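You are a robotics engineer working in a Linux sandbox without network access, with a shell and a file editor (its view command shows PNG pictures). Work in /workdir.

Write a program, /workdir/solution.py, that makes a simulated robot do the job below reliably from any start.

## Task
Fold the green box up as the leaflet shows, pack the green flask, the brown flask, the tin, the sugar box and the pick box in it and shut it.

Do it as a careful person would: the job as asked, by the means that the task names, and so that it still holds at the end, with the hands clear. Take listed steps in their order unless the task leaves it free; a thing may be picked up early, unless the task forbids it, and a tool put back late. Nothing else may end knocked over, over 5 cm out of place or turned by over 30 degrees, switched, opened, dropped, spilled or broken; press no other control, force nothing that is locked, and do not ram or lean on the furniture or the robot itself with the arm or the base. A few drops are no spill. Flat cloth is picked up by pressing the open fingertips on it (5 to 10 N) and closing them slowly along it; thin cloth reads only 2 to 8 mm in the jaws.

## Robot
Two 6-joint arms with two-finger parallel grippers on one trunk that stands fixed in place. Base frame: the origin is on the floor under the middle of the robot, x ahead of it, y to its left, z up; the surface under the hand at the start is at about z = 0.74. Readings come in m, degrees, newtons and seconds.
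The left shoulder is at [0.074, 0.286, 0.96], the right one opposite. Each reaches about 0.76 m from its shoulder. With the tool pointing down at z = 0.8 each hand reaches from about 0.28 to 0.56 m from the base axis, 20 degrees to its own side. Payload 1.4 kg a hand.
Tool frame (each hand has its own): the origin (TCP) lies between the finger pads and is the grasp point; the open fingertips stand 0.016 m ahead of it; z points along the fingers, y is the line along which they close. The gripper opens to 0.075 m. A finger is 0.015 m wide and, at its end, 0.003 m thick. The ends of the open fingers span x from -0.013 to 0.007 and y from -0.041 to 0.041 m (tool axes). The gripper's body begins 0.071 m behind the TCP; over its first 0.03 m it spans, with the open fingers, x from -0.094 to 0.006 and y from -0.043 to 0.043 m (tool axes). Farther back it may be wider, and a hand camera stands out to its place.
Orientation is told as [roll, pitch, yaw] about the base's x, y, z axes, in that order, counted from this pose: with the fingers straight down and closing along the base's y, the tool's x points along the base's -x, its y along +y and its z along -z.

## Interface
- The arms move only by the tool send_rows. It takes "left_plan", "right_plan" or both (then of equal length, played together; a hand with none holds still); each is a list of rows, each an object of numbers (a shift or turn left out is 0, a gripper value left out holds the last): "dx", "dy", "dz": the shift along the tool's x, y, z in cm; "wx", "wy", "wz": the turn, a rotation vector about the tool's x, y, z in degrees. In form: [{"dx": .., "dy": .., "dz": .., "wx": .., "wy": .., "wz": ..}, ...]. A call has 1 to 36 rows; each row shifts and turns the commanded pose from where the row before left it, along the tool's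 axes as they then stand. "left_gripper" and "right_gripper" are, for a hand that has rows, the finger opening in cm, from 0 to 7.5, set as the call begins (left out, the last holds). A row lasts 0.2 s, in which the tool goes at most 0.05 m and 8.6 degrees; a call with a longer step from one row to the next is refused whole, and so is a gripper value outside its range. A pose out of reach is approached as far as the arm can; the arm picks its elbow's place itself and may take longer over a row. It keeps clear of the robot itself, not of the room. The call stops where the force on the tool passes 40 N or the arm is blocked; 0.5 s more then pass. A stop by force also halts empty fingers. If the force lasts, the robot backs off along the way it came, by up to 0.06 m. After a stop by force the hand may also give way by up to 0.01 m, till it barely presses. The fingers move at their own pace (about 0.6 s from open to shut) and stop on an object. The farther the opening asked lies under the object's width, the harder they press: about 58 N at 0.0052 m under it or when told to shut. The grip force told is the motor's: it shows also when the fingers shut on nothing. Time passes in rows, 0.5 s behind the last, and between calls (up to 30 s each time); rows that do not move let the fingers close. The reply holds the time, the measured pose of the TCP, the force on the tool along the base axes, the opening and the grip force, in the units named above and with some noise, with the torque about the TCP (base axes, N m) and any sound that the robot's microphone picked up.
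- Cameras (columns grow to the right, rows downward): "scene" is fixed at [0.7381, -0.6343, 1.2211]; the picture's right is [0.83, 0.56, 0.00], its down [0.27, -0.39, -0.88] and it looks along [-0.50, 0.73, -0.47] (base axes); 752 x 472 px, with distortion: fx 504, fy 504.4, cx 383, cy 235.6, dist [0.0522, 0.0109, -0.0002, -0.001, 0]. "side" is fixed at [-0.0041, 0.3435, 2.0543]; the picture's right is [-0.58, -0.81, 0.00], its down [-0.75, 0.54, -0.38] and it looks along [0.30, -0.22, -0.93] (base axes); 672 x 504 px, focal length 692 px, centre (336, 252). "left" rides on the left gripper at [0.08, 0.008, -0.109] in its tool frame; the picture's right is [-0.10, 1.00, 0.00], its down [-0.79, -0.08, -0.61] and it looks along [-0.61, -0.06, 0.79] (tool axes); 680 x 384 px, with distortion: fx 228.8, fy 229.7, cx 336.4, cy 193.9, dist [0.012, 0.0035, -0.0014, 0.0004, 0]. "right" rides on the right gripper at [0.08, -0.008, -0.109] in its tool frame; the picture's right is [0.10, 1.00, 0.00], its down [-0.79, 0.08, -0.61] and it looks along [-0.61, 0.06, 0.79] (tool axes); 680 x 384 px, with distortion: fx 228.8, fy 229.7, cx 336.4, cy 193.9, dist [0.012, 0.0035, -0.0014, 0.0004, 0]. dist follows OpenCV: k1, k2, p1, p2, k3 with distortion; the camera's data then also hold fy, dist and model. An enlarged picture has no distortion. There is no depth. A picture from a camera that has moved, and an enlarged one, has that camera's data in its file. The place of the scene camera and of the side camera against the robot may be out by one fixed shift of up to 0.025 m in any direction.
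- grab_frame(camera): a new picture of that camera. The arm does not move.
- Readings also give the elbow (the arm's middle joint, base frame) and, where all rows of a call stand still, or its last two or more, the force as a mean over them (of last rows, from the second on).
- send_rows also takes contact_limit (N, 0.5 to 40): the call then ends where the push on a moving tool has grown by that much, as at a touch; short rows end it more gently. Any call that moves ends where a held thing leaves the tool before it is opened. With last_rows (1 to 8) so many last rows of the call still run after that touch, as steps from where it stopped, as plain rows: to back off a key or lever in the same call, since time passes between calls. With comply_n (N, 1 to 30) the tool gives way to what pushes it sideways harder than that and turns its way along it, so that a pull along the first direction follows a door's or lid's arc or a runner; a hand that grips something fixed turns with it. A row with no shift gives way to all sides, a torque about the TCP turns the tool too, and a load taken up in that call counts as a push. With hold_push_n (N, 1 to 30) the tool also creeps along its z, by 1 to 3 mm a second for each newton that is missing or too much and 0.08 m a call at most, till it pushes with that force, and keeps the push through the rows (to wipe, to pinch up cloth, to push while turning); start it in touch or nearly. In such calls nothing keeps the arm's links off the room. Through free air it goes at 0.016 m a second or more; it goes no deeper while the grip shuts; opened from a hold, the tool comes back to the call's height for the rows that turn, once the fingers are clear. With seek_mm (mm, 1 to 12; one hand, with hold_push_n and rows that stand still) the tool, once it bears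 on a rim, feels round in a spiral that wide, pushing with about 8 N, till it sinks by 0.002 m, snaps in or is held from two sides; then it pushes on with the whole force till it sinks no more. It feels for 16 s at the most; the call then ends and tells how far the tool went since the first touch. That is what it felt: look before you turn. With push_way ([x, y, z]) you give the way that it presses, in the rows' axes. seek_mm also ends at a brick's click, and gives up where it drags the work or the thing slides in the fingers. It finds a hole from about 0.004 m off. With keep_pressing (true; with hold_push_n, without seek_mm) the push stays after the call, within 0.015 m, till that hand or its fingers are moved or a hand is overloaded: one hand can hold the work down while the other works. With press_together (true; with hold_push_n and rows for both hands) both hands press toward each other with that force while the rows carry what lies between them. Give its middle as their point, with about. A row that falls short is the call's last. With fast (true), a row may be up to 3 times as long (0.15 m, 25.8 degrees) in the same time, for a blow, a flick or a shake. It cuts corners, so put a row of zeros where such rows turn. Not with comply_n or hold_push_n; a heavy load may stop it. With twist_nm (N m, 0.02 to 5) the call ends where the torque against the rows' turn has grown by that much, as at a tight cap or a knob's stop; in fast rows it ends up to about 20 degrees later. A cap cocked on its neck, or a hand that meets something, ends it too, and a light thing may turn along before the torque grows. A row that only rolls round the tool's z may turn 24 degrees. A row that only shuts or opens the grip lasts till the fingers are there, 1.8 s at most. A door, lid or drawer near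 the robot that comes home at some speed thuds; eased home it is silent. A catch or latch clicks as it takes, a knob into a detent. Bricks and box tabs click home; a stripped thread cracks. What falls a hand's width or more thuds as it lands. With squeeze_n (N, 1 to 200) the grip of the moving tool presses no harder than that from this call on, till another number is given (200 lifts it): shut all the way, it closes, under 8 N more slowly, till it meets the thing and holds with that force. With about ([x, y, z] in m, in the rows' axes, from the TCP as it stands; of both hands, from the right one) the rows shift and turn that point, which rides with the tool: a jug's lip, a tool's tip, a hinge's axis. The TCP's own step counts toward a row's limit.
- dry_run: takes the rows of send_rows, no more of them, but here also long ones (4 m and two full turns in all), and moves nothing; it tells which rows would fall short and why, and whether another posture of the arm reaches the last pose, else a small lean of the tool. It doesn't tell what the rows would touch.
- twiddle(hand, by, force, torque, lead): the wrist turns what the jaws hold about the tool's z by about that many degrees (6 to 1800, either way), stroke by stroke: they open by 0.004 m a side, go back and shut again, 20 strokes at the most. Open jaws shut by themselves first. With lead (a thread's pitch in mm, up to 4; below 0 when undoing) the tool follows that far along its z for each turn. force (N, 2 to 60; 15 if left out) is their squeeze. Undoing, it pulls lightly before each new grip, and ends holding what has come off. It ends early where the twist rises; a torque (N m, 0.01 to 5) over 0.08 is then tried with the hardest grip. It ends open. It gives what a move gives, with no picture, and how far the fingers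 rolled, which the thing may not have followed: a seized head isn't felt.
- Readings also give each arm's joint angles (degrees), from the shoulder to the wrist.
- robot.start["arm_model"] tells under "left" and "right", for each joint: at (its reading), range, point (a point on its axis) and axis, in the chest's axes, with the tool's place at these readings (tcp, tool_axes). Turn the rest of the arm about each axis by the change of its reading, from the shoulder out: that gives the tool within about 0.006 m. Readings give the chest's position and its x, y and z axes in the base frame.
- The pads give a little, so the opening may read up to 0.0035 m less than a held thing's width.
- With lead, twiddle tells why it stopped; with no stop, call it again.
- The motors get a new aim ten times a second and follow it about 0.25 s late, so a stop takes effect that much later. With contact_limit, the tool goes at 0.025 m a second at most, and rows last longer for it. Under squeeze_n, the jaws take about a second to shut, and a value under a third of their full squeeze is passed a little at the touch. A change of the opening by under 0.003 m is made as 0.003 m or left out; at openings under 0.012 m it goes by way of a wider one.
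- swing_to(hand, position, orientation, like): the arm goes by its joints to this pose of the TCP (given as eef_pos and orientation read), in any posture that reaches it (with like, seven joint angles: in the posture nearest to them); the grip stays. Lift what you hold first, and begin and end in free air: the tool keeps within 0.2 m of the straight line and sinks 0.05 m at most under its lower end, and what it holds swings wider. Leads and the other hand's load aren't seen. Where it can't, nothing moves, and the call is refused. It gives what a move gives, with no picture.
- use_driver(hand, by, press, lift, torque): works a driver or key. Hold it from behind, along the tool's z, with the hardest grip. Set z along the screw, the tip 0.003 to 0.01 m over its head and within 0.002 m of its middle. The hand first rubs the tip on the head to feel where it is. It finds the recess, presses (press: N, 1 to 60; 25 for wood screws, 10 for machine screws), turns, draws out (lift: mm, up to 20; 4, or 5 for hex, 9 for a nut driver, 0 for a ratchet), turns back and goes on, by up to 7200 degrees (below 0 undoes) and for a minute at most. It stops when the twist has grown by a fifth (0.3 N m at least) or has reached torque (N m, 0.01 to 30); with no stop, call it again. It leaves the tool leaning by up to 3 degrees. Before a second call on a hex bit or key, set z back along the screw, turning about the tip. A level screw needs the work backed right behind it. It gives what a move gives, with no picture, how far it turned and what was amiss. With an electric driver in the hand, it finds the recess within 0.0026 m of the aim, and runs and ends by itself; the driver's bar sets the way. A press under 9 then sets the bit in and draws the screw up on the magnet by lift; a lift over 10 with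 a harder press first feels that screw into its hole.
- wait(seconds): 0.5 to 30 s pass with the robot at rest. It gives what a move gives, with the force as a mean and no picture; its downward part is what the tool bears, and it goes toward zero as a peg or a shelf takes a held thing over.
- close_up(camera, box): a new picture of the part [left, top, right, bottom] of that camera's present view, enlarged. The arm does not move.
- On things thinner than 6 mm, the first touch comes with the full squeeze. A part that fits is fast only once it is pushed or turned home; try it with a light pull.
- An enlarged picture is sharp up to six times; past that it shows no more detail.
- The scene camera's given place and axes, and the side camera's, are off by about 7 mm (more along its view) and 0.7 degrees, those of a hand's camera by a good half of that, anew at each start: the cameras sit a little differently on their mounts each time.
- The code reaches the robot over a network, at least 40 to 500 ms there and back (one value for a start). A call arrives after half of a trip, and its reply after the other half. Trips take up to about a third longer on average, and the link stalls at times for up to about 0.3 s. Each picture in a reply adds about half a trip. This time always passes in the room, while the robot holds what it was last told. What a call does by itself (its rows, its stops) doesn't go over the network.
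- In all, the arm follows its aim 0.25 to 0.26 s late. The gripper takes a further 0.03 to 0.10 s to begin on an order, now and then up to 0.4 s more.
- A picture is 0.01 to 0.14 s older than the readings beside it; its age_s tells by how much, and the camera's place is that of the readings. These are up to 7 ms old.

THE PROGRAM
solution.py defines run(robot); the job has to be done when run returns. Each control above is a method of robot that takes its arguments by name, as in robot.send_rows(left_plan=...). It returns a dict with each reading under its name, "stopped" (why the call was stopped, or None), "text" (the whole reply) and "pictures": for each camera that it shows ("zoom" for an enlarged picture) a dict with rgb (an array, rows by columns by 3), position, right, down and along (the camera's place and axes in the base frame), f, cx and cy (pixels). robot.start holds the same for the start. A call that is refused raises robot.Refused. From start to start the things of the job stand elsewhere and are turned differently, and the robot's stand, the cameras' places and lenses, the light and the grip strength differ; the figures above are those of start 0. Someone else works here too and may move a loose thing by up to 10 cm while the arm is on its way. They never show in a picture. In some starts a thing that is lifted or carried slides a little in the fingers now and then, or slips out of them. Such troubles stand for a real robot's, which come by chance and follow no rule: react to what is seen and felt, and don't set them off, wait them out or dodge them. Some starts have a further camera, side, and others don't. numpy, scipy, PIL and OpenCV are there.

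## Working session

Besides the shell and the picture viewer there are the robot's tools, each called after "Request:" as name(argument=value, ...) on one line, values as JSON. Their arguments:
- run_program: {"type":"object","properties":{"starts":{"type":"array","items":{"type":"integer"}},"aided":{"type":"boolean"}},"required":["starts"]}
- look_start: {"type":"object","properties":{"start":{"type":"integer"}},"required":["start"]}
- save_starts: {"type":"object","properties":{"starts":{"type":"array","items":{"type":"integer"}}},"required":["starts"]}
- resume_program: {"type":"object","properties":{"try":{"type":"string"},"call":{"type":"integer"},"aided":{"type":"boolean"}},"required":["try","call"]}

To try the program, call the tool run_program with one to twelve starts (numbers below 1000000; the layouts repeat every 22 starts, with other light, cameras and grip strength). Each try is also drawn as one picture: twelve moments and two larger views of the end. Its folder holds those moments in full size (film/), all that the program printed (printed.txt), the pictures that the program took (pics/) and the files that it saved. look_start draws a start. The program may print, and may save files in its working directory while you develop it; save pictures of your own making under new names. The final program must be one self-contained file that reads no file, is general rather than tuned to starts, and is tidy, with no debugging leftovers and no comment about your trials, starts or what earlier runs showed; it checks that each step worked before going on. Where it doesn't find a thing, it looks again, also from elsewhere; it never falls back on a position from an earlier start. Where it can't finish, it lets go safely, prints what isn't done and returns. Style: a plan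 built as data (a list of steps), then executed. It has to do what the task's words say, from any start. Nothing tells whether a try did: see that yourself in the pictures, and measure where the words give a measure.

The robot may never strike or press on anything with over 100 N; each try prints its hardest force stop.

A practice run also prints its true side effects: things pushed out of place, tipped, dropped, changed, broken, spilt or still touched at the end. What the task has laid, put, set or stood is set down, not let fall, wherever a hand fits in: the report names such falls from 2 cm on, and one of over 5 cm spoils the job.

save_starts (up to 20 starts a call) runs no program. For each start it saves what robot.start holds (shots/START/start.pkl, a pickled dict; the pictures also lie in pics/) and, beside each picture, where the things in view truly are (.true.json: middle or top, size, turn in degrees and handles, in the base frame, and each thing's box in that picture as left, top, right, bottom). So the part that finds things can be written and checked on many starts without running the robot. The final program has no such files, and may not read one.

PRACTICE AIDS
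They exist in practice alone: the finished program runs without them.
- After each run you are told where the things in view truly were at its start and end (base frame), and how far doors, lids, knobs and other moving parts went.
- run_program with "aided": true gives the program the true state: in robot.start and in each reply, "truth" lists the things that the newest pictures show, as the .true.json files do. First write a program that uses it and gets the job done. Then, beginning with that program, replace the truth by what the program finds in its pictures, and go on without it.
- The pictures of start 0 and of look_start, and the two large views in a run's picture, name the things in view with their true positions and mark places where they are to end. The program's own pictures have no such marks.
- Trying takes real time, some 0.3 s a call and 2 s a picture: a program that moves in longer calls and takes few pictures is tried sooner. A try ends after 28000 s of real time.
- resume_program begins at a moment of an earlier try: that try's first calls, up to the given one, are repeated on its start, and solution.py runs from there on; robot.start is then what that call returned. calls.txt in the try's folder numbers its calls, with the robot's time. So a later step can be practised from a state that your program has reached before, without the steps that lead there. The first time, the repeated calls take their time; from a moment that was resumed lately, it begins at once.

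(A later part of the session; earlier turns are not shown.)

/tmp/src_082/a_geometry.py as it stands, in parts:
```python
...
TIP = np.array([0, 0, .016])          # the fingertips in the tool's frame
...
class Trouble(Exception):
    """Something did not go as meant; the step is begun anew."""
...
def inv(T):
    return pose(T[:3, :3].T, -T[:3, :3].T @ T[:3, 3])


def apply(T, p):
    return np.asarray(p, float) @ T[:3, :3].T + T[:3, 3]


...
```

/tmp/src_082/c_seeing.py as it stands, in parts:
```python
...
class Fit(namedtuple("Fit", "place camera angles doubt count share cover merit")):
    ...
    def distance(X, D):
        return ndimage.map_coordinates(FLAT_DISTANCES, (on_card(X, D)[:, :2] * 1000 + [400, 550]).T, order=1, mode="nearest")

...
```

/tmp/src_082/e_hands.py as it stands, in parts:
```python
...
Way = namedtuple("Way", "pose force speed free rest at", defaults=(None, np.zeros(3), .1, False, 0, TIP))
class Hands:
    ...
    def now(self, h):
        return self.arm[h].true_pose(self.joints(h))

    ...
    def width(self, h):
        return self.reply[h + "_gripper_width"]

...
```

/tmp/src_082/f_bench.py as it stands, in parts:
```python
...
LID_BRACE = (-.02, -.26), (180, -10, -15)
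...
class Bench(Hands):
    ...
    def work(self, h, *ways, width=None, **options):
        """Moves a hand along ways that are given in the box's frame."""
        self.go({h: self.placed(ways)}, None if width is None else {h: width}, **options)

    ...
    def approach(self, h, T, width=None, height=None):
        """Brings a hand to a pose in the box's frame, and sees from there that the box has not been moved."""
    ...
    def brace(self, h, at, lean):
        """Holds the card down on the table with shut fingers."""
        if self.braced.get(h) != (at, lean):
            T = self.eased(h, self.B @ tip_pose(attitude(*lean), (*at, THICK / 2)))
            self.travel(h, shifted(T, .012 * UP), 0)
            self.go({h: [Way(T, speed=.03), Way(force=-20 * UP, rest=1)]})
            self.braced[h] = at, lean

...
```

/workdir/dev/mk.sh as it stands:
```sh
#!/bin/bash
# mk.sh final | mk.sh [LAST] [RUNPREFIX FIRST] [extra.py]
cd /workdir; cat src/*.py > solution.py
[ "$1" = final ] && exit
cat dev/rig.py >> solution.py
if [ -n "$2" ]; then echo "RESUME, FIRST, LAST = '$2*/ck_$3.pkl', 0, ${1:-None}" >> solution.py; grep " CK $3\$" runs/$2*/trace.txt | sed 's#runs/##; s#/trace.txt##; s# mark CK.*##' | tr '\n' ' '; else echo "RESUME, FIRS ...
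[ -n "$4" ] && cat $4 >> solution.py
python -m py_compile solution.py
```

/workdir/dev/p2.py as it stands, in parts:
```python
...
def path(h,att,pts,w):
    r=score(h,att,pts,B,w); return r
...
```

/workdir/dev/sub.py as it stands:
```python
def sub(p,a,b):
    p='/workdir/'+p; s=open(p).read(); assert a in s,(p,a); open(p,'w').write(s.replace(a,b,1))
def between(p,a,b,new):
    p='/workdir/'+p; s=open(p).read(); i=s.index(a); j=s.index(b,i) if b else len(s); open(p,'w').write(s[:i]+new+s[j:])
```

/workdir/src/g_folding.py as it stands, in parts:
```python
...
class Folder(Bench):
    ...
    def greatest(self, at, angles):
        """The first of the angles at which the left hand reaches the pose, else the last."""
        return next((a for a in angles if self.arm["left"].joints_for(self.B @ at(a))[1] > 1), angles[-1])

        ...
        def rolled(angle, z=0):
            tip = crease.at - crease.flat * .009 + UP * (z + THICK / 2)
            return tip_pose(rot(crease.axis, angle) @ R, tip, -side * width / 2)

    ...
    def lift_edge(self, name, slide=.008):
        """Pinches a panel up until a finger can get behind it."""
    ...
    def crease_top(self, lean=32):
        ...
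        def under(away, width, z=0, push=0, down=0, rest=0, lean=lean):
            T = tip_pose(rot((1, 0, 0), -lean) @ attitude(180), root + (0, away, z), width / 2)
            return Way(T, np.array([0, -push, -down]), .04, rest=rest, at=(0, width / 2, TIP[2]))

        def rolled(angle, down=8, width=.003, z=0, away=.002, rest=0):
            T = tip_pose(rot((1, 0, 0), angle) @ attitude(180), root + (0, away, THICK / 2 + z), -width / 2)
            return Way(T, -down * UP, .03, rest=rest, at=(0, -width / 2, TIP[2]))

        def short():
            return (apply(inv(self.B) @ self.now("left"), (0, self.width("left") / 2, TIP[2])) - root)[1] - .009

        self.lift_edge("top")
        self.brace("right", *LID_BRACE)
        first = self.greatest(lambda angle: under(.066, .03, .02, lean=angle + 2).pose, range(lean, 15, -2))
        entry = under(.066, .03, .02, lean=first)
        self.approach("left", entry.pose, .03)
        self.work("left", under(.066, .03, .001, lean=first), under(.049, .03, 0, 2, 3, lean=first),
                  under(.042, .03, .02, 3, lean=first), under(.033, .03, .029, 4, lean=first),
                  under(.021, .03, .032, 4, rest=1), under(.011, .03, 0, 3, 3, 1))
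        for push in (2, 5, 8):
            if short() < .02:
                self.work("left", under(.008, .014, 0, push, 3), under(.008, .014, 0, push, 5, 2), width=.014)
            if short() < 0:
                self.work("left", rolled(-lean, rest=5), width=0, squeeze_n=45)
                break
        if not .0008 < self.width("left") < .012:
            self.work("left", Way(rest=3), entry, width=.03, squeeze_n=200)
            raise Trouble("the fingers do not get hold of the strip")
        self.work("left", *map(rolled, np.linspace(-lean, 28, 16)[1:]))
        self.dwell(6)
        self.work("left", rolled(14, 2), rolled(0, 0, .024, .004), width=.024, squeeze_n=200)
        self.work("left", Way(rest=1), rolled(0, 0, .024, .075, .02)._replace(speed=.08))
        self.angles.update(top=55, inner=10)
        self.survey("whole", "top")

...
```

Request:
resume_program(try="082_start18", call=191, aided=true)

```text
start 18: the program ran to its end; ended at 551 s after 13 calls; force stops 0; side effects: kit box lid is still touched; picture: runs/090_start18/film.png
truly, at the start (base frame, m): green box middle [0.457, 0.21, 0.741], turned 172.0 degrees; green flask middle [0.523, -0.322, 0.758], turned 101.0 degrees; green box inside top [0.457, 0.209, 0.743], turned 172.0 degrees; brown flask middle [0.598, -0.307, 0.758], turned 101.0 degrees; tin middle [0.399, -0.392, 0.757], turned 101.0 degrees; sugar box middle [0.381, -0.304, 0.758], turned 101.0 degrees; pick box middle [0.456, -0.335, 0.757], turned 101.0 degrees; green box right lid wing middle [0.306, 0.014, 0.741], turned to 0.0 degrees (shut 90.0, open 0.0); green box right back ear middle [0.31, 0.122, 0.741], turned to 0.0 degrees (shut 90.0, open 0.0); green box lid middle [0.428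, 0.001, 0.741], turned to 0.0 degrees (shut 90.0, open 0.0); green box lid flap middle [0.415, -0.097, 0.741], turned to 0.0 degrees (shut 90.0, open 0.0); green box back wall middle [0.442, 0.103, 0.741], turned to -0.0 degrees (shut 90.0, open 0.0); green box right side middle [0.325, 0.228, 0.741], turned to 0.0 degrees (shut 90.0, open 0.0); green box left lid wing middle [0.549, -0.019, 0.741], turned to 0.0 degrees (shut 90.0, open 0.0); green box left back ear middle [0.574, 0.086, 0.741], turned to 0.0 degrees (shut 90.0, open 0.0); green box right front ear middle [0.34, 0.335, 0.741], turned to -0.0 degrees (shut 90.0, open 0.0)
truly, at the end (base frame, m): green box middle [0.425, 0.34, 0.742], turned 180.0 degrees; green flask middle [0.523, -0.322, 0.758], turned 101.0 degrees; green box inside top [0.425, 0.338, 0.743], turned 180.0 degrees; brown flask middle [0.598, -0.307, 0.758], turned 101.0 degrees; tin middle [0.399, -0.392, 0.757], turned 101.0 degrees; sugar box middle [0.381, -0.304, 0.758], turned 101.0 degrees; pick box middle [0.456, -0.335, 0.757], turned 101.0 degrees; green box lid flap middle [0.425, 0.03, 0.741], turned to 0.1 degrees (shut 90.0, open 0.0); green box lid middle [0.425, 0.129, 0.741], turned to 0.0 degrees (shut 90.0, open 0.0); green box right lid wing middle [0.303, 0.126, 0.742], turned to 0.1 degrees (shut 90.0, open 0.0); green box left lid wing middle [0.548, 0.125, 0.742], turned to 0.1 degrees (shut 90.0, open 0.0); green box back wall middle [0.425, 0.232, 0.741], turned to -0.0 degrees (shut 90.0, open 0.0); green box right back ear middle [0.345, 0.26, 0.771], turned to 86.6 degrees (shut 90.0, open 0.0); green box left back ear middle [0.505, 0.259, 0.77], turned to 84.9 degrees (shut 90.0, open 0.0); green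 box right side middle [0.316, 0.34, 0.768], turned to 83.7 degrees (shut 90.0, open 0.0); green box right front ear middle [0.345, 0.421, 0.771], turned to 85.0 degrees (shut 90.0, open 0.0)
truly, parts that move: green box right lid wing turns from 90 (shut) to 0 (open) degrees: 0 at the start, 0 to 0.1 on the way, 0.1 at the end; green box right back ear turns from 90 (shut) to 0 (open) degrees: 0 at the start, 0 to 86.7 on the way, 86.6 at the end; green box lid turns from 90 (shut) to 0 (open) degrees: 0 at the start, 0 to 0.1 on the way, 0 at the end; green box lid flap turns from 90 (shut) to 0 (open) degrees: 0 at the start, 0 to 0.1 on the way, 0.1 at the end; green box back wall turns from 90 (shut) to 0 (open) degrees: -0 at the start, -0.2 to -0 on the way, -0 at the end; green box right side turns from 90 (shut) to 0 (open) degrees: 0 at the start, 0 to 83.7 on the way, 83.7 at the end; green box left lid wing turns from 90 (shut) to 0 (open) degrees: 0 at the start, 0 to 0.1 on the way, 0.1 at the end; green box left back ear turns from 90 (shut) to 0 (open) degrees: 0 at the start, 0 to 84.9 on the way, 84.9 at the end
from 082_start18/ck_8.pkl 0.0006
top=62 calls 204 sim 551 real 46
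```

Request:
resume_program(try="082_start21", call=184, aided=true)

```text
start 21: the program ran to its end; ended at 592 s after 13 calls; force stops 0; side effects: kit box lid is still touched; picture: runs/091_start21/film.png
truly, at the start (base frame, m): green box middle [0.446, 0.202, 0.741], turned 180.0 degrees; green flask middle [0.516, -0.304, 0.758], turned 109.0 degrees; green box inside top [0.446, 0.2, 0.743], turned 180.0 degrees; brown flask middle [0.588, -0.279, 0.758], turned 109.0 degrees; tin middle [0.402, -0.39, 0.757], turned 109.0 degrees; sugar box middle [0.373, -0.305, 0.758], turned 109.0 degrees; pick box middle [0.451, -0.326, 0.757], turned 109.0 degrees; green box right back ear middle [0.312, 0.095, 0.741], turned to 0.0 degrees (shut 90.0, open 0.0); green box right lid wing middle [0.322, -0.012, 0.741], turned to 0.0 degrees (shut 90.0, open 0.0); green box right side middle [0.312, 0.203, 0.741], turned to 0.0 degrees (shut 90.0, open 0.0); green box back wall middle [0.445, 0.094, 0.741], turned to -0.0 degrees (shut 90.0, open 0.0); green box lid middle [0.445, -0.009, 0.741], turned to 0.0 degrees (shut 90.0, open 0.0); kit goods board middle [0.487, -0.313, 0.744], turned 109.0 degrees; green box lid flap middle [0.444, -0.108, 0.741], turned to 0.0 degrees (shut 90.0, open 0.0); green box right front ear middle [0.313, 0.31, 0.741], turned to -0.0 degrees (shut 90.0, open 0.0); green box front wall middle [0.446, 0.31, 0.741], turned to -0.0 degrees (shut 90.0, open 0.0)
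truly, at the end (base frame, m): green box middle [0.427, 0.345, 0.742], turned -179.0 degrees; green flask middle [0.516, -0.304, 0.758], turned 109.0 degrees; green box inside top [0.427, 0.343, 0.743], turned -179.0 degrees; brown flask middle [0.588, -0.279, 0.758], turned 109.0 degrees; tin middle [0.402, -0.39, 0.757], turned 109.0 degrees; sugar box middle [0.373, -0.305, 0.758], turned 109.0 degrees; pick box middle [0.451, -0.326, 0.757], turned 109.0 degrees; green box lid middle [0.433, 0.134, 0.741], turned to 0.0 degrees (shut 90.0, open 0.0); green box lid flap middle [0.435, 0.035, 0.741], turned to 0.1 degrees (shut 90.0, open 0.0); green box right lid wing middle [0.31, 0.127, 0.742], turned to 0.1 degrees (shut 90.0, open 0.0); green box left lid wing middle [0.555, 0.133, 0.742], turned to 0.1 degrees (shut 90.0, open 0.0); green box back wall middle [0.43, 0.237, 0.741], turned to -0.0 degrees (shut 90.0, open 0.0); green box right back ear middle [0.35, 0.263, 0.771], turned to 85.9 degrees (shut 90.0, open 0.0); green box left back ear middle [0.51, 0.265, 0.771], turned to 83.2 degrees (shut 90.0, open 0.0); green box right side middle [0.318, 0.342, 0.768], turned to 84.7 degrees (shut 90.0, open 0.0); green box right front ear middle [0.345, 0.424, 0.771], turned to 84.9 degrees (shut 90.0, open 0.0)
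truly, parts that move: green box right back ear turns from 90 (shut) to 0 (open) degrees: 0 at the start, 0 to 86.1 on the way, 85.9 at the end; green box right lid wing turns from 90 (shut) to 0 (open) degrees: 0 at the start, 0 to 0.1 on the way, 0.1 at the end; green box right side turns from 90 (shut) to 0 (open) degrees: 0 at the start, 0 to 84.7 on the way, 84.7 at the end; green box back wall turns from 90 (shut) to 0 (open) degrees: -0 at the start, -0 to -0 on the way, -0 at the end; green box lid turns from 90 (shut) to 0 (open) degrees: 0 at the start, 0 to 0.1 on the way, 0 at the end; green box lid flap turns from 90 (shut) to 0 (open) degrees: 0 at the start, 0 to 0.1 on the way, 0.1 at the end; green box right front ear turns from 90 (shut) to 0 (open) degrees: -0 at the start, -0 to 87.2 on the way, 84.9 at the end; green box front wall turns from 90 (shut) to 0 (open) degrees: -0 at the start, -0 to 73.9 on the way, 35.1 at the end
from 082_start21/ck_8.pkl 0.0012
top=19 calls 197 sim 591 real 51
```

```bash
cd /workdir && for r in $(ls -d runs/* | tail -2); do echo "=== $r"; awk '/STEP 9 /{exit} 1' $r/trace.txt | cut -c1-150 | grep -v "park\|anchor\|settle\|approach" | head -20; done
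```

```text
=== runs/090_start18
191 run STEP 8 crease the top of the front wall
196 crease_top L -23 146 3 e 2 0 3 F -1 -5 -9 w30/0 box -2 1 -0 front=7 top=9 inner=26  
197 crease_top L -23 141 3 e 2 -2 3 F -1 -3 -8 w14/2 box -2 1 -0 top=12 inner=30  
198 crease_top L -23 137 3 e 2 0 2 F -1 -1 -12 w3/59 box -2 1 -0 front=1 top=56 inner=3  
199 crease_top L -23 133 4 e 2 -4 2 F 0 1 -8 w2/59 box -2 1 -0 top=110 inner=7  
200 crease_top L -23 134 4 e 2 -3 2 F 0 1 -8 w2/59 box -2 1 -0   
201 crease_top L -24 137 5 e 1 0 -1 F -0 -0 0 w24/0 box -2 1 -0 top=63 inner=14  
202 crease_top L -20 156 78 e 5 1 1 F -1 -0 -3 w24/0 box -2 1 -0   
203 survey L -70 -30 213 e -0 -0 3 F -0 0 -2 w0/42 box -2 1 -0   
204 survey LOOK n248 s0.94 c0.97 k2 top:65~2.8/62 B 426 344 -1 box -1 -0 0  
204 mark CK 9
=== runs/091_start21
184 run STEP 8 crease the top of the front wall
188 crease_top L -23 137 3 e 2 -9 3 F -1 -2 -4 w30/0 box 0 -0 -0 t3 front=8 top=21 inner=9  
189 crease_top L -25 132 3 e 0 -11 3 F -1 -0 -6 w16/8 box 0 1 -0 front=14 top=28  
190 crease_top L -23 126 12 e 2 -11 11 F -1 1 -11 w11/36 box 0 1 -0 front=21 top=30 inner=5  
191 crease_top L -25 103 32 e -0 -34 31 F 3 13 -27 w12/40 box 0 1 -0 front=74 top=35  
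192 crease_top L -25 103 33 e -0 -34 31 F 3 14 -28 w12/40 box 0 1 -0   
193 crease_top L -21 111 17 e 4 -26 12 F -1 5 -4 w25/6 box 0 1 -0 front=33 top=39 inner=10  
194 crease_top L -24 143 64 e 1 -12 -13 F - w24/0 box -1 1 -0 front=35 top=19 inner=5  stopped in row 6 (left hand): the held thing left the tool; the
195 crease_top L -19 153 79 e 6 -2 3 F -1 1 -2 w24/0 box -1 1 -0   
196 survey L -70 -34 213 e -0 -4 3 F -0 1 -2 w0/39 box -1 1 -0   
197 survey LOOK n197 s0.73 c0.97 k2 top:38~6.9/19 B 426 344 0 box -3 -1 1  
197 mark CK 9
```

```bash
cd /workdir && python - <<'EOF'
import sys; sys.path.insert(0,'dev')
from sub import *
between('src/g_folding.py', '''        self.work("left", under(.066, .03, .001, lean=first)''', '''        self.work("left", *map(rolled, np.linspace(-lean''', '''        self.work("left", under(.066, .03, .001, lean=first), under(.049, .03, 0, 2, 3, lean=first),
                  under(.042, .03, .02, 3, lean=first), under(.033, .03, .029, 3, lean=first),
                  under(.021, .03, .032, 3, rest=1), under(.018, .03, .02, 1), under(.015, .03, 0, 0, 3, 1))
        for push in (0, 2, 3.5, 5, 7, 9):
            if short() < .025:
                self.work("left", under(.008, .014, 0, push, 3), under(.008, .014, 0, push, 4, 1), width=.014)
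            if short() < 0:
                self.work("left", rolled(-lean, rest=5), width=0, squeeze_n=45)
                break
        if not .0008 < self.width("left") < .0105:
            self.work("left", Way(rest=3), entry, width=.03, squeeze_n=200)
            raise Trouble("the fingers do not get hold of the strip")
''')
sub('src/g_folding.py','''- root)[1] - .009''','''- root)[1] - .008''')
EOF
dev/mk.sh 9 082 8 >/dev/null; export OMP_NUM_THREADS=1; timeout 500 python dev/mock.py 5 2>&1 | tail -5
```

```text
5 calls 144 | rows | 1591 | (np.float64(0.247), 'left', ['lift_edge', 'pinch']) | (1, 'right', 'J4', 'station', 'park') | cpu 5
```

Request:
resume_program(try="082_start18", call=191, aided=true)

```text
start 18: the program ran to its end; ended at 646 s after 53 calls; force stops 0; side effects: kit box lid is still touched; picture: runs/092_start18/film.png
truly, at the start (base frame, m): green box middle [0.457, 0.21, 0.741], turned 172.0 degrees; green flask middle [0.523, -0.322, 0.758], turned 101.0 degrees; green box inside top [0.457, 0.209, 0.743], turned 172.0 degrees; brown flask middle [0.598, -0.307, 0.758], turned 101.0 degrees; tin middle [0.399, -0.392, 0.757], turned 101.0 degrees; sugar box middle [0.381, -0.304, 0.758], turned 101.0 degrees; pick box middle [0.456, -0.335, 0.757], turned 101.0 degrees; green box right lid wing middle [0.306, 0.014, 0.741], turned to 0.0 degrees (shut 90.0, open 0.0); green box right back ear middle [0.31, 0.122, 0.741], turned to 0.0 degrees (shut 90.0, open 0.0); green box lid middle [0.428, 0.001, 0.741], turned to 0.0 degrees (shut 90.0, open 0.0); green box lid flap middle [0.415, -0.097, 0.741], turned to 0.0 degrees (shut 90.0, open 0.0); green box back wall middle [0.442, 0.103, 0.741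], turned to -0.0 degrees (shut 90.0, open 0.0); green box right side middle [0.325, 0.228, 0.741], turned to 0.0 degrees (shut 90.0, open 0.0); green box left lid wing middle [0.549, -0.019, 0.741], turned to 0.0 degrees (shut 90.0, open 0.0); green box left back ear middle [0.574, 0.086, 0.741], turned to 0.0 degrees (shut 90.0, open 0.0); green box right front ear middle [0.34, 0.335, 0.741], turned to -0.0 degrees (shut 90.0, open 0.0)
truly, at the end (base frame, m): green box middle [0.426, 0.336, 0.742], turned 180.0 degrees; green flask middle [0.523, -0.322, 0.758], turned 101.0 degrees; green box inside top [0.426, 0.335, 0.743], turned 180.0 degrees; brown flask middle [0.598, -0.307, 0.758], turned 101.0 degrees; tin middle [0.399, -0.392, 0.757], turned 101.0 degrees; sugar box middle [0.381, -0.304, 0.758], turned 101.0 degrees; pick box middle [0.456, -0.335, 0.757], turned 101.0 degrees; green box lid middle [0.425, 0.125, 0.741], turned to 0.0 degrees (shut 90.0, open 0.0); green box lid flap middle [0.424, 0.027, 0.741], turned to 0.1 degrees (shut 90.0, open 0.0); green box right lid wing middle [0.302, 0.122, 0.742], turned to 0.1 degrees (shut 90.0, open 0.0); green box back wall middle [0.425, 0.228, 0.742], turned to -0.0 degrees (shut 90.0, open 0.0); green box left lid wing middle [0.547, 0.121, 0.742], turned to 0.1 degrees (shut 90.0, open 0.0); green box right back ear middle [0.345, 0.257, 0.771], turned to 86.5 degrees (shut 90.0, open 0.0); green box right side middle [0.317, 0.337, 0.768], turned to 83.7 degrees (shut 90.0, open 0.0); green box left back ear middle [0.505, 0.255, 0.77], turned to 84.9 degrees (shut 90.0, open 0.0); green box right front ear middle [0.346, 0.418, 0.771], turned to 85.0 degrees (shut 90.0, open 0.0)
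truly, parts that move: green box right lid wing turns from 90 (shut) to 0 (open) degrees: 0 at the start, 0 to 0.1 on the way, 0.1 at the end; green box right back ear turns from 90 (shut) to 0 (open) degrees: 0 at the start, 0 to 86.7 on the way, 86.5 at the end; green box lid turns from 90 (shut) to 0 (open) degrees: 0 at the start, 0 to 0.2 on the way, 0 at the end; green box lid flap turns from 90 (shut) to 0 (open) degrees: 0 at the start, 0 to 0.1 on the way, 0.1 at the end; green box back wall turns from 90 (shut) to 0 (open) degrees: -0 at the start, -0.2 to 2.8 on the way, -0 at the end; green box right side turns from 90 (shut) to 0 (open) degrees: 0 at the start, 0 to 83.7 on the way, 83.7 at the end; green box left lid wing turns from 90 (shut) to 0 (open) degrees: 0 at the start, 0 to 0.1 on the way, 0.1 at the end; green box left back ear turns from 90 (shut) to 0 (open) degrees: 0 at the start, 0 to 84.9 on the way, 84.9 at the end
from 082_start18/ck_8.pkl 0.0006
Trying to crease the top of the front wall: the fingers do not get hold of the strip
Trying to crease the top of the front wall: the fingers do not get hold of the strip
top=53 calls 244 sim 646 real 136
```

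Request:
resume_program(try="082_start21", call=184, aided=true)

```text
start 21: the program ran to its end; ended at 589 s after 12 calls; force stops 0; side effects: kit box lid is still touched; picture: runs/093_start21/film.png
truly, at the start (base frame, m): green box middle [0.446, 0.202, 0.741], turned 180.0 degrees; green flask middle [0.516, -0.304, 0.758], turned 109.0 degrees; green box inside top [0.446, 0.2, 0.743], turned 180.0 degrees; brown flask middle [0.588, -0.279, 0.758], turned 109.0 degrees; tin middle [0.402, -0.39, 0.757], turned 109.0 degrees; sugar box middle [0.373, -0.305, 0.758], turned 109.0 degrees; pick box middle [0.451, -0.326, 0.757], turned 109.0 degrees; green box right back ear middle [0.312, 0.095, 0.741], turned to 0.0 degrees (shut 90.0, open 0.0); green box right lid wing middle [0.322, -0.012, 0.741], turned to 0.0 degrees (shut 90.0, open 0.0); green box right side middle [0.312, 0.203, 0.741], turned to 0.0 degrees (shut 90.0, open 0.0); green box back wall middle [0.445, 0.094, 0.741], turned to -0.0 degrees (shut 90.0, open 0.0); green box lid middle [0.445, -0.009, 0.741], turned to 0.0 degrees (shut 90.0, open 0.0); kit goods board middle [0.487, -0.313, 0.744], turned 109.0 degrees; green box lid flap middle [0.444, -0.108, 0.741], turned to 0.0 degrees (shut 90.0, open 0.0); green box right front ear middle [0.313, 0.31, 0.741], turned to -0.0 degrees (shut 90.0, open 0.0); green box front wall middle [0.446, 0.31, 0.741], turned to -0.0 degrees (shut 90.0, open 0.0)
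truly, at the end (base frame, m): green box middle [0.429, 0.344, 0.742], turned -179.0 degrees; green flask middle [0.516, -0.304, 0.758], turned 109.0 degrees; green box inside top [0.429, 0.343, 0.743], turned -179.0 degrees; brown flask middle [0.588, -0.279, 0.758], turned 109.0 degrees; tin middle [0.402, -0.39, 0.757], turned 109.0 degrees; sugar box middle [0.373, -0.305, 0.758], turned 109.0 degrees; pick box middle [0.451, -0.326, 0.757], turned 109.0 degrees; green box lid middle [0.433, 0.133, 0.741], turned to 0.0 degrees (shut 90.0, open 0.0); green box lid flap middle [0.435, 0.035, 0.741], turned to 0.1 degrees (shut 90.0, open 0.0); green box right lid wing middle [0.311, 0.127, 0.742], turned to 0.1 degrees (shut 90.0, open 0.0); green box left lid wing middle [0.555, 0.132, 0.742], turned to 0.1 degrees (shut 90.0, open 0.0); green box back wall middle [0.431, 0.236, 0.741], turned to -0.0 degrees (shut 90.0, open 0.0); green box right back ear middle [0.351, 0.263, 0.77], turned to 85.9 degrees (shut 90.0, open 0.0); green box left back ear middle [0.509, 0.264, 0.77], turned to 83.2 degrees (shut 90.0, open 0.0); green box right side middle [0.32, 0.342, 0.768], turned to 85.3 degrees (shut 90.0, open 0.0); green box right front ear middle [0.347, 0.424, 0.77], turned to 84.9 degrees (shut 90.0, open 0.0)
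truly, parts that move: green box right back ear turns from 90 (shut) to 0 (open) degrees: 0 at the start, 0 to 86.1 on the way, 85.9 at the end; green box right lid wing turns from 90 (shut) to 0 (open) degrees: 0 at the start, 0 to 0.1 on the way, 0.1 at the end; green box right side turns from 90 (shut) to 0 (open) degrees: 0 at the start, 0 to 85.3 on the way, 85.3 at the end; green box back wall turns from 90 (shut) to 0 (open) degrees: -0 at the start, -0 to -0 on the way, -0 at the end; green box lid turns from 90 (shut) to 0 (open) degrees: 0 at the start, 0 to 0 on the way, 0 at the end; green box lid flap turns from 90 (shut) to 0 (open) degrees: 0 at the start, 0 to 0.1 on the way, 0.1 at the end; green box right front ear turns from 90 (shut) to 0 (open) degrees: -0 at the start, -0 to 85 on the way, 84.9 at the end; green box front wall turns from 90 (shut) to 0 (open) degrees: -0 at the start, -0 to 8 on the way, 1 at the end
from 082_start21/ck_8.pkl 0.0012
top=58 calls 196 sim 588 real 55
```

Request:
resume_program(try="082_start11", call=193, aided=true)

```text
start 11: the program ran to its end; ended at 586 s after 14 calls; force stops 0; side effects: kit box lid is still touched; picture: runs/094_start11/film.png
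truly, at the start (base frame, m): green box middle [0.406, 0.259, 0.741], turned -178.0 degrees; green flask middle [0.309, -0.268, 0.758], turned 1.0 degrees; green box inside top [0.406, 0.257, 0.743], turned -178.0 degrees; brown flask middle [0.31, -0.344, 0.758], turned 1.0 degrees; tin middle [0.263, -0.133, 0.757], turned 1.0 degrees; sugar box middle [0.353, -0.132, 0.758], turned 1.0 degrees; pick box middle [0.309, -0.199, 0.757], turned 1.0 degrees; green box right lid wing middle [0.29, 0.041, 0.741], turned to 0.0 degrees (shut 90.0, open 0.0); kit goods board middle [0.31, -0.237, 0.744], turned 1.0 degrees; green box right back ear middle [0.276, 0.148, 0.741], turned to 0.0 degrees (shut 90.0, open 0.0); green box lid middle [0.412, 0.048, 0.741], turned to 0.0 degrees (shut 90.0, open 0.0); green box back wall middle [0.409, 0.151, 0.741], turned to -0.0 degrees (shut 90.0, open 0.0); green box lid flap middle [0.415, -0.051, 0.741], turned to 0.0 degrees (shut 90.0, open 0.0); green box right side middle [0.273, 0.255, 0.741], turned to 0.0 degrees (shut 90.0, open 0.0); green box left lid wing middle [0.535, 0.048, 0.741], turned to 0.0 degrees (shut 90.0, open 0.0); green box left back ear middle [0.542, 0.156, 0.741], turned to 0.0 degrees (shut 90.0, open 0.0)
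truly, at the end (base frame, m): green box middle [0.427, 0.353, 0.742], turned 180.0 degrees; green flask middle [0.309, -0.268, 0.758], turned 1.0 degrees; green box inside top [0.427, 0.351, 0.743], turned 180.0 degrees; brown flask middle [0.31, -0.344, 0.758], turned 1.0 degrees; tin middle [0.263, -0.133, 0.757], turned 1.0 degrees; sugar box middle [0.353, -0.132, 0.758], turned 1.0 degrees; pick box middle [0.309, -0.199, 0.757], turned 1.0 degrees; green box lid flap middle [0.425, 0.043, 0.742], turned to 0.1 degrees (shut 90.0, open 0.0); green box lid middle [0.426, 0.142, 0.741], turned to -0.0 degrees (shut 90.0, open 0.0); green box right lid wing middle [0.303, 0.139, 0.742], turned to 0.1 degrees (shut 90.0, open 0.0); green box left lid wing middle [0.548, 0.138, 0.742], turned to 0.1 degrees (shut 90.0, open 0.0); green box back wall middle [0.426, 0.245, 0.741], turned to -0.0 degrees (shut 90.0, open 0.0); green box right back ear middle [0.346, 0.273, 0.771], turned to 86.1 degrees (shut 90.0, open 0.0); green box right side middle [0.317, 0.354, 0.768], turned to 84.0 degrees (shut 90.0, open 0.0); green box left back ear middle [0.504, 0.272, 0.769], turned to 84.7 degrees (shut 90.0, open 0.0); green box right front ear middle [0.347, 0.433, 0.771], turned to 86.6 degrees (shut 90.0, open 0.0)
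truly, parts that move: green box right lid wing turns from 90 (shut) to 0 (open) degrees: 0 at the start, 0 to 0.1 on the way, 0.1 at the end; green box right back ear turns from 90 (shut) to 0 (open) degrees: 0 at the start, -19.4 to 147 on the way, 86.1 at the end; green box lid turns from 90 (shut) to 0 (open) degrees: 0 at the start, 0 to 1.1 on the way, -0 at the end; green box back wall turns from 90 (shut) to 0 (open) degrees: -0 at the start, -1.2 to -0 on the way, -0 at the end; green box lid flap turns from 90 (shut) to 0 (open) degrees: 0 at the start, 0 to 0.1 on the way, 0.1 at the end; green box right side turns from 90 (shut) to 0 (open) degrees: 0 at the start, 0 to 144.5 on the way, 84 at the end; green box left lid wing turns from 90 (shut) to 0 (open) degrees: 0 at the start, 0 to 0.1 on the way, 0.1 at the end; green box left back ear turns from 90 (shut) to 0 (open) degrees: 0 at the start, -27.9 to 147.6 on the way, 84.7 at the end
from 082_start11/ck_8.pkl 0.0012
top=56 calls 207 sim 585 real 53
```

```bash
cd /workdir && for r in $(ls -d runs/* | tail -3); do echo "=== $r"; awk '/STEP 9 /{exit} 1' $r/trace.txt | cut -c1-150 | grep -v "park\|anchor\|settle\|approach" | head -20; done
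```

```text
=== runs/092_start18
191 run STEP 8 crease the top of the front wall
196 crease_top L -22 168 3 e 3 18 3 F -0 -4 -9 w30/0 box -2 1 -1 front=3 top=7 inner=22  
197 crease_top L -22 158 3 e 3 15 3 F -0 -4 -9 w14/2 box -2 1 -1 front=0 top=11 inner=32  
198 crease_top L -21 158 3 e 4 15 3 F -1 -6 -10 w14/3 box -2 1 -1   
199 crease_top L -21 157 3 e 4 14 3 F -1 -7 -10 w14/3 box -2 1 -1   
200 crease_top L -21 156 3 e 4 13 3 F -1 -9 -11 w14/3 box -2 1 -1   
201 crease_top L -20 147 4 e 5 4 4 F - w14/1 box -2 1 -1 front=7 inner=29  stopped in row 3 (left hand): the held thing left the tool; the commanded p
202 crease_top L -19 144 3 e 6 1 3 F -1 -8 -8 w14/1 box -2 1 -1   
203 crease_top L -19 143 3 e 6 0 3 F -2 -10 -8 w14/0 box -2 1 -1   
204 crease_top L -23 199 20 e 2 -2 0 F -0 0 0 w30/0 box -2 1 -1 front=1 top=3 inner=16  
205 back_off L -22 187 76 e 3 -1 -0 F -0 1 1 w50/0 box -2 1 -1   
208 back_off R -33 -254 49 e -7 5 -2 F 1 -1 0 w20/0 box -3 -1 -1   
211 survey L -69 -32 210 e 1 -2 0 F -0 0 -0 w0/40 box -3 -1 -1   
212 survey LOOK n281 s0.94 c0.98 k2 top:18~3.3/3 B 426 342 -1 box -0 -0 0  
213 brace R -27 -257 13 e -7 3 -1 F 1 -2 4 w0/46 box -0 -0 0   
214 brace R -29 -258 -1 e -9 2 -2 F 1 -1 -20 w0/45 box -0 -0 0   
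219 crease_top L -21 170 3 e 4 20 3 F -1 -4 -8 w30/1 box -1 1 -0 top=7 inner=22  
220 crease_top L -26 200 20 e -1 -1 -0 F 0 0 -0 w30/0 box -1 1 -0 top=3 inner=16  
221 back_off L -25 188 78 e 0 1 2 F 0 -0 -1 w50/0 box -1 1 -0   
224 back_off R -27 -250 56 e -4 7 4 F 1 -1 0 w20/0 box -2 0 -0   
=== runs/093_start21
184 run STEP 8 crease the top of the front wall
188 crease_top L -21 149 3 e 4 -1 3 F -1 -0 -5 w30/0 box 0 1 -0 t3 front=6 top=20 inner=8  
189 crease_top L -22 142 2 e 3 -1 2 F -1 0 -5 w14/1 box 0 1 -0 front=8 top=28 inner=13  
190 crease_top L -22 135 3 e 3 -2 2 F -1 0 -9 w5/51 box 0 1 -0 front=2 top=56 inner=4  
191 crease_top L -21 136 7 e 4 -1 5 F 0 1 -9 w3/48 box 0 1 -0 front=4 top=98 inner=18  
192 crease_top L -22 136 6 e 3 -1 4 F 0 1 -10 w3/47 box -1 1 -0 top=101  
193 crease_top L -23 139 7 e 2 2 1 F -0 -1 0 w24/0 box 1 0 -0 front=0 top=61 inner=7  
194 crease_top L -20 154 80 e 5 -1 3 F -1 0 -2 w24/0 box 1 0 -0 top=58  
195 survey L -70 -34 212 e -0 -4 2 F 0 1 -0 w0/40 box 1 0 -0   
196 survey LOOK n253 s0.93 c0.94 k2 top:56~2.9/58 B 424 341 1 box 1 0 0  
196 mark CK 9
=== runs/094_start11
193 run STEP 8 crease the top of the front wall
199 crease_top L -22 152 1 e 3 2 1 F -0 -1 -5 w30/0 box -10 -2 -0 t3 front=5 top=19 inner=7  
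200 crease_top L -22 143 0 e 3 0 0 F -1 -0 -6 w14/0 box -10 -2 -0 front=7 top=28 inner=12  
201 crease_top L -21 136 1 e 4 -1 -1 F -1 0 -8 w3/53 box -10 -2 -0 front=0 top=51 inner=7  
202 crease_top L -25 133 5 e -0 -4 4 F 1 2 -9 w3/53 box -10 -2 -0 front=5 top=95 inner=17  
203 crease_top L -25 133 5 e -0 -4 4 F 1 2 -10 w3/53 box -10 -2 -0 top=99 inner=15  
204 crease_top L -27 136 4 e -2 -1 -2 F 0 -0 1 w24/0 box -8 -2 -0 front=0 top=60 inner=6  
205 crease_top L -21 155 77 e 4 0 0 F -1 0 -0 w24/0 box -8 -2 -0 top=56  
206 survey L -69 -30 210 e 1 0 0 F 0 0 -0 w0/40 box -8 -2 -0   
207 survey LOOK n271 s0.96 c0.97 k2 top:52~3.0/56 B 415 347 -0 box -1 -1 1  
207 mark CK 9
```

```bash
cd /workdir && python - <<'EOF'
import sys; sys.path.insert(0,'dev')
from sub import *
between('src/g_folding.py', '''        def short():''', '''        if not .0008 < self.width("left") < .0105''', '''        def distance():
            return (apply(inv(self.B) @ self.now("left"), (0, self.width("left") / 2, TIP[2])) - root)[1]

        self.lift_edge("top")
        self.brace("right", *LID_BRACE)
        first = self.greatest(lambda angle: under(.066, .03, .02, lean=angle + 2).pose, range(lean, 15, -2))
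        entry, push = under(.066, .03, .02, lean=first), 3
        self.approach("left", entry.pose, .03)
        self.work("left", under(.066, .03, .001, lean=first), under(.049, .03, 0, 2, 3, lean=first),
                  under(.042, .03, .02, push, lean=first), under(.033, .03, .029, push, lean=first))
        for away, z in (.018, .032), (.016, .022), (.015, .012), (.014, .002):
            self.work("left", under(away, .03, z, push, 1, 1))
            push = np.clip(push + 250 * (distance() - away), 0, 8)
        for more in (0, 1.5, 3, 4.5, 6):
            if distance() < .025:
                self.work("left", under(.008, .014, .002, push / 2 + more, 2, 2), width=.014)
            if distance() < .009:
                self.work("left", rolled(-lean, rest=5), width=0, squeeze_n=45)
                break
''')
EOF
dev/mk.sh 9 082 8 >/dev/null; export OMP_NUM_THREADS=1; timeout 500 python dev/mock.py 5 2>&1 | tail -5
```

```text
5 calls 148 | rows | 1594 | (np.float64(0.247), 'left', ['lift_edge', 'pinch']) | (1, 'right', 'J4', 'station', 'park') | cpu 4
```

Request:
resume_program(try="082_start18", call=191, aided=true)

```text
start 18: the program ran to its end; ended at 676 s after 68 calls; force stops 1, the hardest at 40 N; side effects: kit box lid is still touched; picture: runs/095_start18/film.png
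truly, at the start (base frame, m): green box middle [0.457, 0.21, 0.741], turned 172.0 degrees; green flask middle [0.523, -0.322, 0.758], turned 101.0 degrees; green box inside top [0.457, 0.209, 0.743], turned 172.0 degrees; brown flask middle [0.598, -0.307, 0.758], turned 101.0 degrees; tin middle [0.399, -0.392, 0.757], turned 101.0 degrees; sugar box middle [0.381, -0.304, 0.758], turned 101.0 degrees; pick box middle [0.456, -0.335, 0.757], turned 101.0 degrees; green box right lid wing middle [0.306, 0.014, 0.741], turned to 0.0 degrees (shut 90.0, open 0.0); green box right back ear middle [0.31, 0.122, 0.741], turned to 0.0 degrees (shut 90.0, open 0.0); green box lid middle [0.428, 0.001, 0.741], turned to 0.0 degrees (shut 90.0, open 0.0); green box lid flap middle [0.415, -0.097, 0.741], turned to 0.0 degrees (shut 90.0, open 0.0); green box back wall middle [0.442, 0.103, 0.741], turned to -0.0 degrees (shut 90.0, open 0.0); green box right side middle [0.325, 0.228, 0.741], turned to 0.0 degrees (shut 90.0, open 0.0); green box left lid wing middle [0.549, -0.019, 0.741], turned to 0.0 degrees (shut 90.0, open 0.0); green box left back ear middle [0.574, 0.086, 0.741], turned to 0.0 degrees (shut 90.0, open 0.0); green box right front ear middle [0.34, 0.335, 0.741], turned to -0.0 degrees (shut 90.0, open 0.0)
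truly, at the end (base frame, m): green box middle [0.424, 0.337, 0.742], turned -180.0 degrees; green flask middle [0.523, -0.322, 0.758], turned 101.0 degrees; green box inside top [0.424, 0.335, 0.743], turned -180.0 degrees; brown flask middle [0.598, -0.307, 0.758], turned 101.0 degrees; tin middle [0.399, -0.392, 0.757], turned 101.0 degrees; sugar box middle [0.381, -0.304, 0.758], turned 101.0 degrees; pick box middle [0.456, -0.335, 0.757], turned 101.0 degrees; green box lid middle [0.424, 0.126, 0.741], turned to 0.0 degrees (shut 90.0, open 0.0); green box lid flap middle [0.425, 0.027, 0.741], turned to 0.1 degrees (shut 90.0, open 0.0); green box inner wall middle [0.424, 0.469, 0.808], turned to 16.0 degrees (shut 90.0, open 0.0); green box wall top middle [0.424, 0.46, 0.78], turned to 15.0 degrees (shut 90.0, open 0.0); green box front wall middle [0.424, 0.438, 0.759], turned to 42.4 degrees (shut 90.0, open 0.0); green box right lid wing middle [0.302, 0.122, 0.742], turned to 0.1 degrees (shut 90.0, open 0.0); green box right front ear middle [0.343, 0.418, 0.771], turned to 85.0 degrees (shut 90.0, open 0.0); green box left front ear middle [0.504, 0.418, 0.771], turned to 85.7 degrees (shut 90.0, open 0.0); green box back wall middle [0.424, 0.229, 0.741], turned to -0.0 degrees (shut 90.0, open 0.0)
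truly, parts that move: green box right lid wing turns from 90 (shut) to 0 (open) degrees: 0 at the start, 0 to 0.1 on the way, 0.1 at the end; green box right back ear turns from 90 (shut) to 0 (open) degrees: 0 at the start, 0 to 86.7 on the way, 86.4 at the end; green box lid turns from 90 (shut) to 0 (open) degrees: 0 at the start, 0 to 4.2 on the way, 0 at the end; green box lid flap turns from 90 (shut) to 0 (open) degrees: 0 at the start, 0 to 0.1 on the way, 0.1 at the end; green box back wall turns from 90 (shut) to 0 (open) degrees: -0 at the start, -0.2 to -0 on the way, -0 at the end; green box right side turns from 90 (shut) to 0 (open) degrees: 0 at the start, 0 to 83.3 on the way, 83.3 at the end; green box left lid wing turns from 90 (shut) to 0 (open) degrees: 0 at the start, 0 to 0.1 on the way, 0.1 at the end; green box left back ear turns from 90 (shut) to 0 (open) degrees: 0 at the start, 0 to 84.9 on the way, 84.9 at the end
from 082_start18/ck_8.pkl 0.0006
Trying to crease the top of the front wall: stopped in row 3 (left hand): the force on the tool passed its limit at 40 N (the readings are from after the stop); the commanded pose is now the measured one
Trying to crease the top of the front wall: the fingers do not get hold of the strip
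Trying to crease the top of the front wall: the fingers do not get hold of the strip
GAVE UP at 8
top=15 calls 259 sim 675 real 167
```

Request:
resume_program(try="082_start21", call=184, aided=true)

```text
start 21: the program ran to its end; ended at 594 s after 16 calls; force stops 0; side effects: kit box lid is still touched; picture: runs/096_start21/film.png
truly, at the start (base frame, m): green box middle [0.446, 0.202, 0.741], turned 180.0 degrees; green flask middle [0.516, -0.304, 0.758], turned 109.0 degrees; green box inside top [0.446, 0.2, 0.743], turned 180.0 degrees; brown flask middle [0.588, -0.279, 0.758], turned 109.0 degrees; tin middle [0.402, -0.39, 0.757], turned 109.0 degrees; sugar box middle [0.373, -0.305, 0.758], turned 109.0 degrees; pick box middle [0.451, -0.326, 0.757], turned 109.0 degrees; green box right back ear middle [0.312, 0.095, 0.741], turned to 0.0 degrees (shut 90.0, open 0.0); green box right lid wing middle [0.322, -0.012, 0.741], turned to 0.0 degrees (shut 90.0, open 0.0); green box right side middle [0.312, 0.203, 0.741], turned to 0.0 degrees (shut 90.0, open 0.0); green box back wall middle [0.445, 0.094, 0.741], turned to -0.0 degrees (shut 90.0, open 0.0); green box lid middle [0.445, -0.009, 0.741], turned to 0.0 degrees (shut 90.0, open 0.0); kit goods board middle [0.487, -0.313, 0.744], turned 109.0 degrees; green box lid flap middle [0.444, -0.108, 0.741], turned to 0.0 degrees (shut 90.0, open 0.0); green box right front ear middle [0.313, 0.31, 0.741], turned to -0.0 degrees (shut 90.0, open 0.0); green box front wall middle [0.446, 0.31, 0.741], turned to -0.0 degrees (shut 90.0, open 0.0)
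truly, at the end (base frame, m): green box middle [0.429, 0.344, 0.742], turned -179.0 degrees; green flask middle [0.516, -0.304, 0.758], turned 109.0 degrees; green box inside top [0.429, 0.343, 0.743], turned -179.0 degrees; brown flask middle [0.588, -0.279, 0.758], turned 109.0 degrees; tin middle [0.402, -0.39, 0.757], turned 109.0 degrees; sugar box middle [0.373, -0.305, 0.758], turned 109.0 degrees; pick box middle [0.451, -0.326, 0.757], turned 109.0 degrees; green box lid middle [0.433, 0.133, 0.741], turned to 0.0 degrees (shut 90.0, open 0.0); green box lid flap middle [0.435, 0.035, 0.741], turned to 0.1 degrees (shut 90.0, open 0.0); green box right lid wing middle [0.311, 0.127, 0.742], turned to 0.1 degrees (shut 90.0, open 0.0); green box left lid wing middle [0.555, 0.132, 0.742], turned to 0.1 degrees (shut 90.0, open 0.0); green box back wall middle [0.431, 0.236, 0.741], turned to -0.0 degrees (shut 90.0, open 0.0); green box right back ear middle [0.351, 0.262, 0.77], turned to 85.9 degrees (shut 90.0, open 0.0); green box left back ear middle [0.509, 0.264, 0.77], turned to 83.2 degrees (shut 90.0, open 0.0); green box right side middle [0.32, 0.342, 0.768], turned to 85.3 degrees (shut 90.0, open 0.0); green box right front ear middle [0.347, 0.423, 0.77], turned to 84.9 degrees (shut 90.0, open 0.0)
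truly, parts that move: green box right back ear turns from 90 (shut) to 0 (open) degrees: 0 at the start, 0 to 86.1 on the way, 85.9 at the end; green box right lid wing turns from 90 (shut) to 0 (open) degrees: 0 at the start, 0 to 0.1 on the way, 0.1 at the end; green box right side turns from 90 (shut) to 0 (open) degrees: 0 at the start, 0 to 85.3 on the way, 85.3 at the end; green box back wall turns from 90 (shut) to 0 (open) degrees: -0 at the start, -0 to -0 on the way, -0 at the end; green box lid turns from 90 (shut) to 0 (open) degrees: 0 at the start, 0 to 4.1 on the way, 0 at the end; green box lid flap turns from 90 (shut) to 0 (open) degrees: 0 at the start, 0 to 0.1 on the way, 0.1 at the end; green box right front ear turns from 90 (shut) to 0 (open) degrees: -0 at the start, -0 to 85 on the way, 84.9 at the end; green box front wall turns from 90 (shut) to 0 (open) degrees: -0 at the start, -0 to 8.8 on the way, 0.9 at the end
from 082_start21/ck_8.pkl 0.0012
top=58 calls 200 sim 593 real 56
```

```bash
cd /workdir && for r in $(ls -d runs/* | tail -2); do echo "=== $r"; awk '/STEP 9 /{exit} 1' $r/trace.txt | cut -c1-120 | grep -v "park\|anchor\|settle\|approach" | head -16; done
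```

```text
=== runs/095_start18
191 run STEP 8 crease the top of the front wall
196 crease_top L -22 172 30 e 3 4 1 F -1 -5 -3 w30/2 box -3 1 -1 front=6 top=9 inner=25  
197 crease_top L -22 166 33 e 3 13 1 F -0 -6 -4 w30/1 box -3 1 -1 top=11 inner=30  
198 crease_top L -24 125 26 e 1 -26 4 F -2 -3 -2 w30/2 box -3 -0 -1 t9 lid=4 top=7 inner=22  
199 crease_top L -24 137 11 e 1 -13 -1 F -0 2 -1 w30/1 box -3 1 -1 t6 lid=2  
200 crease_top L -24 137 3 e 1 -12 1 F -0 2 -1 w30/1 box -3 1 -1 t3 lid=0 front=8  
201 crease_top L -23 131 7 e 2 -12 5 F -0 2 -4 w14/18 box -3 1 -1 front=20 top=14 inner=19  
202 crease_top L -23 124 14 e 2 -13 13 F -1 1 -12 w10/34 box -3 1 -1 front=23 top=20  
203 crease_top L -26 98 35 e -1 -39 34 F 2 13 -25 w10/47 box -3 1 -1 front=77 top=29 inner=15 FFE=88  
204 crease_top L -26 98 35 e -1 -39 34 F 2 14 -26 w10/47 box -3 1 -1 top=31  
205 crease_top L -20 98 26 e 5 -39 21 F - w25/8 box -3 1 -1 front=56 top=28 inner=22 FFE=86  stopped in row 3 (left hand
206 back_off L -19 110 80 e 0 1 -0 F -0 0 -2 w45/0 box -3 1 -1 front=50 top=16 inner=17  
209 back_off R -33 -253 52 e -2 1 -2 F 0 0 -0 w20/0 box -4 -1 -1   
212 survey L -68 -33 210 e 2 -3 -0 F -0 0 -0 w0/43 box -4 -1 -1   
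213 survey LOOK n242 s0.82 c0.97 k2 top:53~2.6/15 B 424 342 -0 box 0 -1 -0  
214 brace R -27 -257 12 e -7 3 -1 F 0 -2 4 w0/46 box 0 -1 -0   
=== runs/096_start21
184 run STEP 8 crease the top of the front wall
188 crease_top L -24 158 31 e 1 -10 2 F -0 -1 1 w30/0 box 0 0 -0 t7 lid=3 front=4 top=17 inner=7  
189 crease_top L -24 143 30 e 1 -10 -2 F -0 -0 2 w30/0 box 0 -1 -0 t9   
190 crease_top L -21 146 21 e 4 -5 -1 F -1 1 -0 w30/0 box 0 0 -0 t8   
191 crease_top L -21 147 11 e 4 -3 -1 F -1 1 0 w30/1 box 0 0 -0 t5 lid=1 front=6 top=19  
192 crease_top L -21 147 3 e 4 -2 1 F -1 1 -1 w30/0 box 0 0 -0 t3 inner=9  
193 crease_top L -21 140 3 e 4 -3 1 F -1 1 -2 w15/2 box -1 1 -0 front=9 top=28 inner=14  
194 crease_top L -21 135 4 e 4 -2 2 F -1 0 -9 w7/42 box -1 1 -0 front=4 top=54 inner=6  
195 crease_top L -21 136 7 e 4 -1 5 F 0 1 -10 w3/52 box -1 1 -0 top=98 inner=18  
196 crease_top L -21 136 6 e 4 -1 4 F 0 1 -10 w3/51 box -1 1 -0 top=101  
197 crease_top L -23 139 6 e 2 2 1 F -0 -0 0 w24/0 box 1 0 -0 front=0 top=60 inner=7  
198 crease_top L -22 154 79 e 3 -1 2 F -1 0 0 w24/0 box 1 0 -0 top=58  
199 survey L -69 -32 212 e 1 -2 2 F -0 0 -1 w0/39 box 1 0 -0   
200 survey LOOK n238 s0.86 c0.94 k2 top:56~2.9/58 B 424 341 1 box 1 -0 0  
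200 mark CK 9
```

```bash
cd /workdir && python - <<'EOF'
import sys; sys.path.insert(0,'dev')
from sub import *
between('src/g_folding.py', '''        def distance():''', '''            self.work("left", Way(rest=3), entry''', '''        def fingertip():
            return apply(inv(self.B) @ self.now("left"), (0, self.width("left") / 2, TIP[2])) - root

        self.lift_edge("top")
        self.brace("right", *LID_BRACE)
        first = self.greatest(lambda angle: under(.066, .03, .02, lean=angle + 2).pose, range(lean, 15, -2))
        entry = under(.066, .03, .02, lean=first)
        self.approach("left", entry.pose, .03)
        self.work("left", under(.066, .03, .001, lean=first), under(.049, .03, 0, 2, 3, lean=first))
        for push in (3, 4.5, 6):      # the edge clings to the pad until it has been carried up steeply
            self.work("left", under(.042, .03, .02, push, lean=first), under(.033, .03, .029, push, lean=first),
                      under(.019, .03, .032, push, rest=1), under(.014, .03, .004, push, 1, 1))
            if fingertip()[1] < .02:
                self.work("left", under(.026, .03, .008, rest=1), under(.015, .03, .002, .5, 2, 1))
                break
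        for push in (0, 1.5, 3, 4.5, 6):
            if fingertip()[1] < .028:
                self.work("left", under(.008, .014, .002, push, 2, 2), width=.014)
            if fingertip()[1] < .009:
                self.work("left", rolled(-lean, rest=5), width=0, squeeze_n=45)
                break
        if not .0008 < self.width("left") < .0105 or fingertip()[2] > .005:
''')
EOF
dev/mk.sh 9 082 8 >/dev/null; export OMP_NUM_THREADS=1; timeout 500 python dev/mock.py 5 2>&1 | tail -5
```

```text
5 calls 146 | rows | 1596 | (np.float64(0.247), 'left', ['lift_edge', 'pinch']) | (1, 'right', 'J4', 'station', 'park') | cpu 5
```

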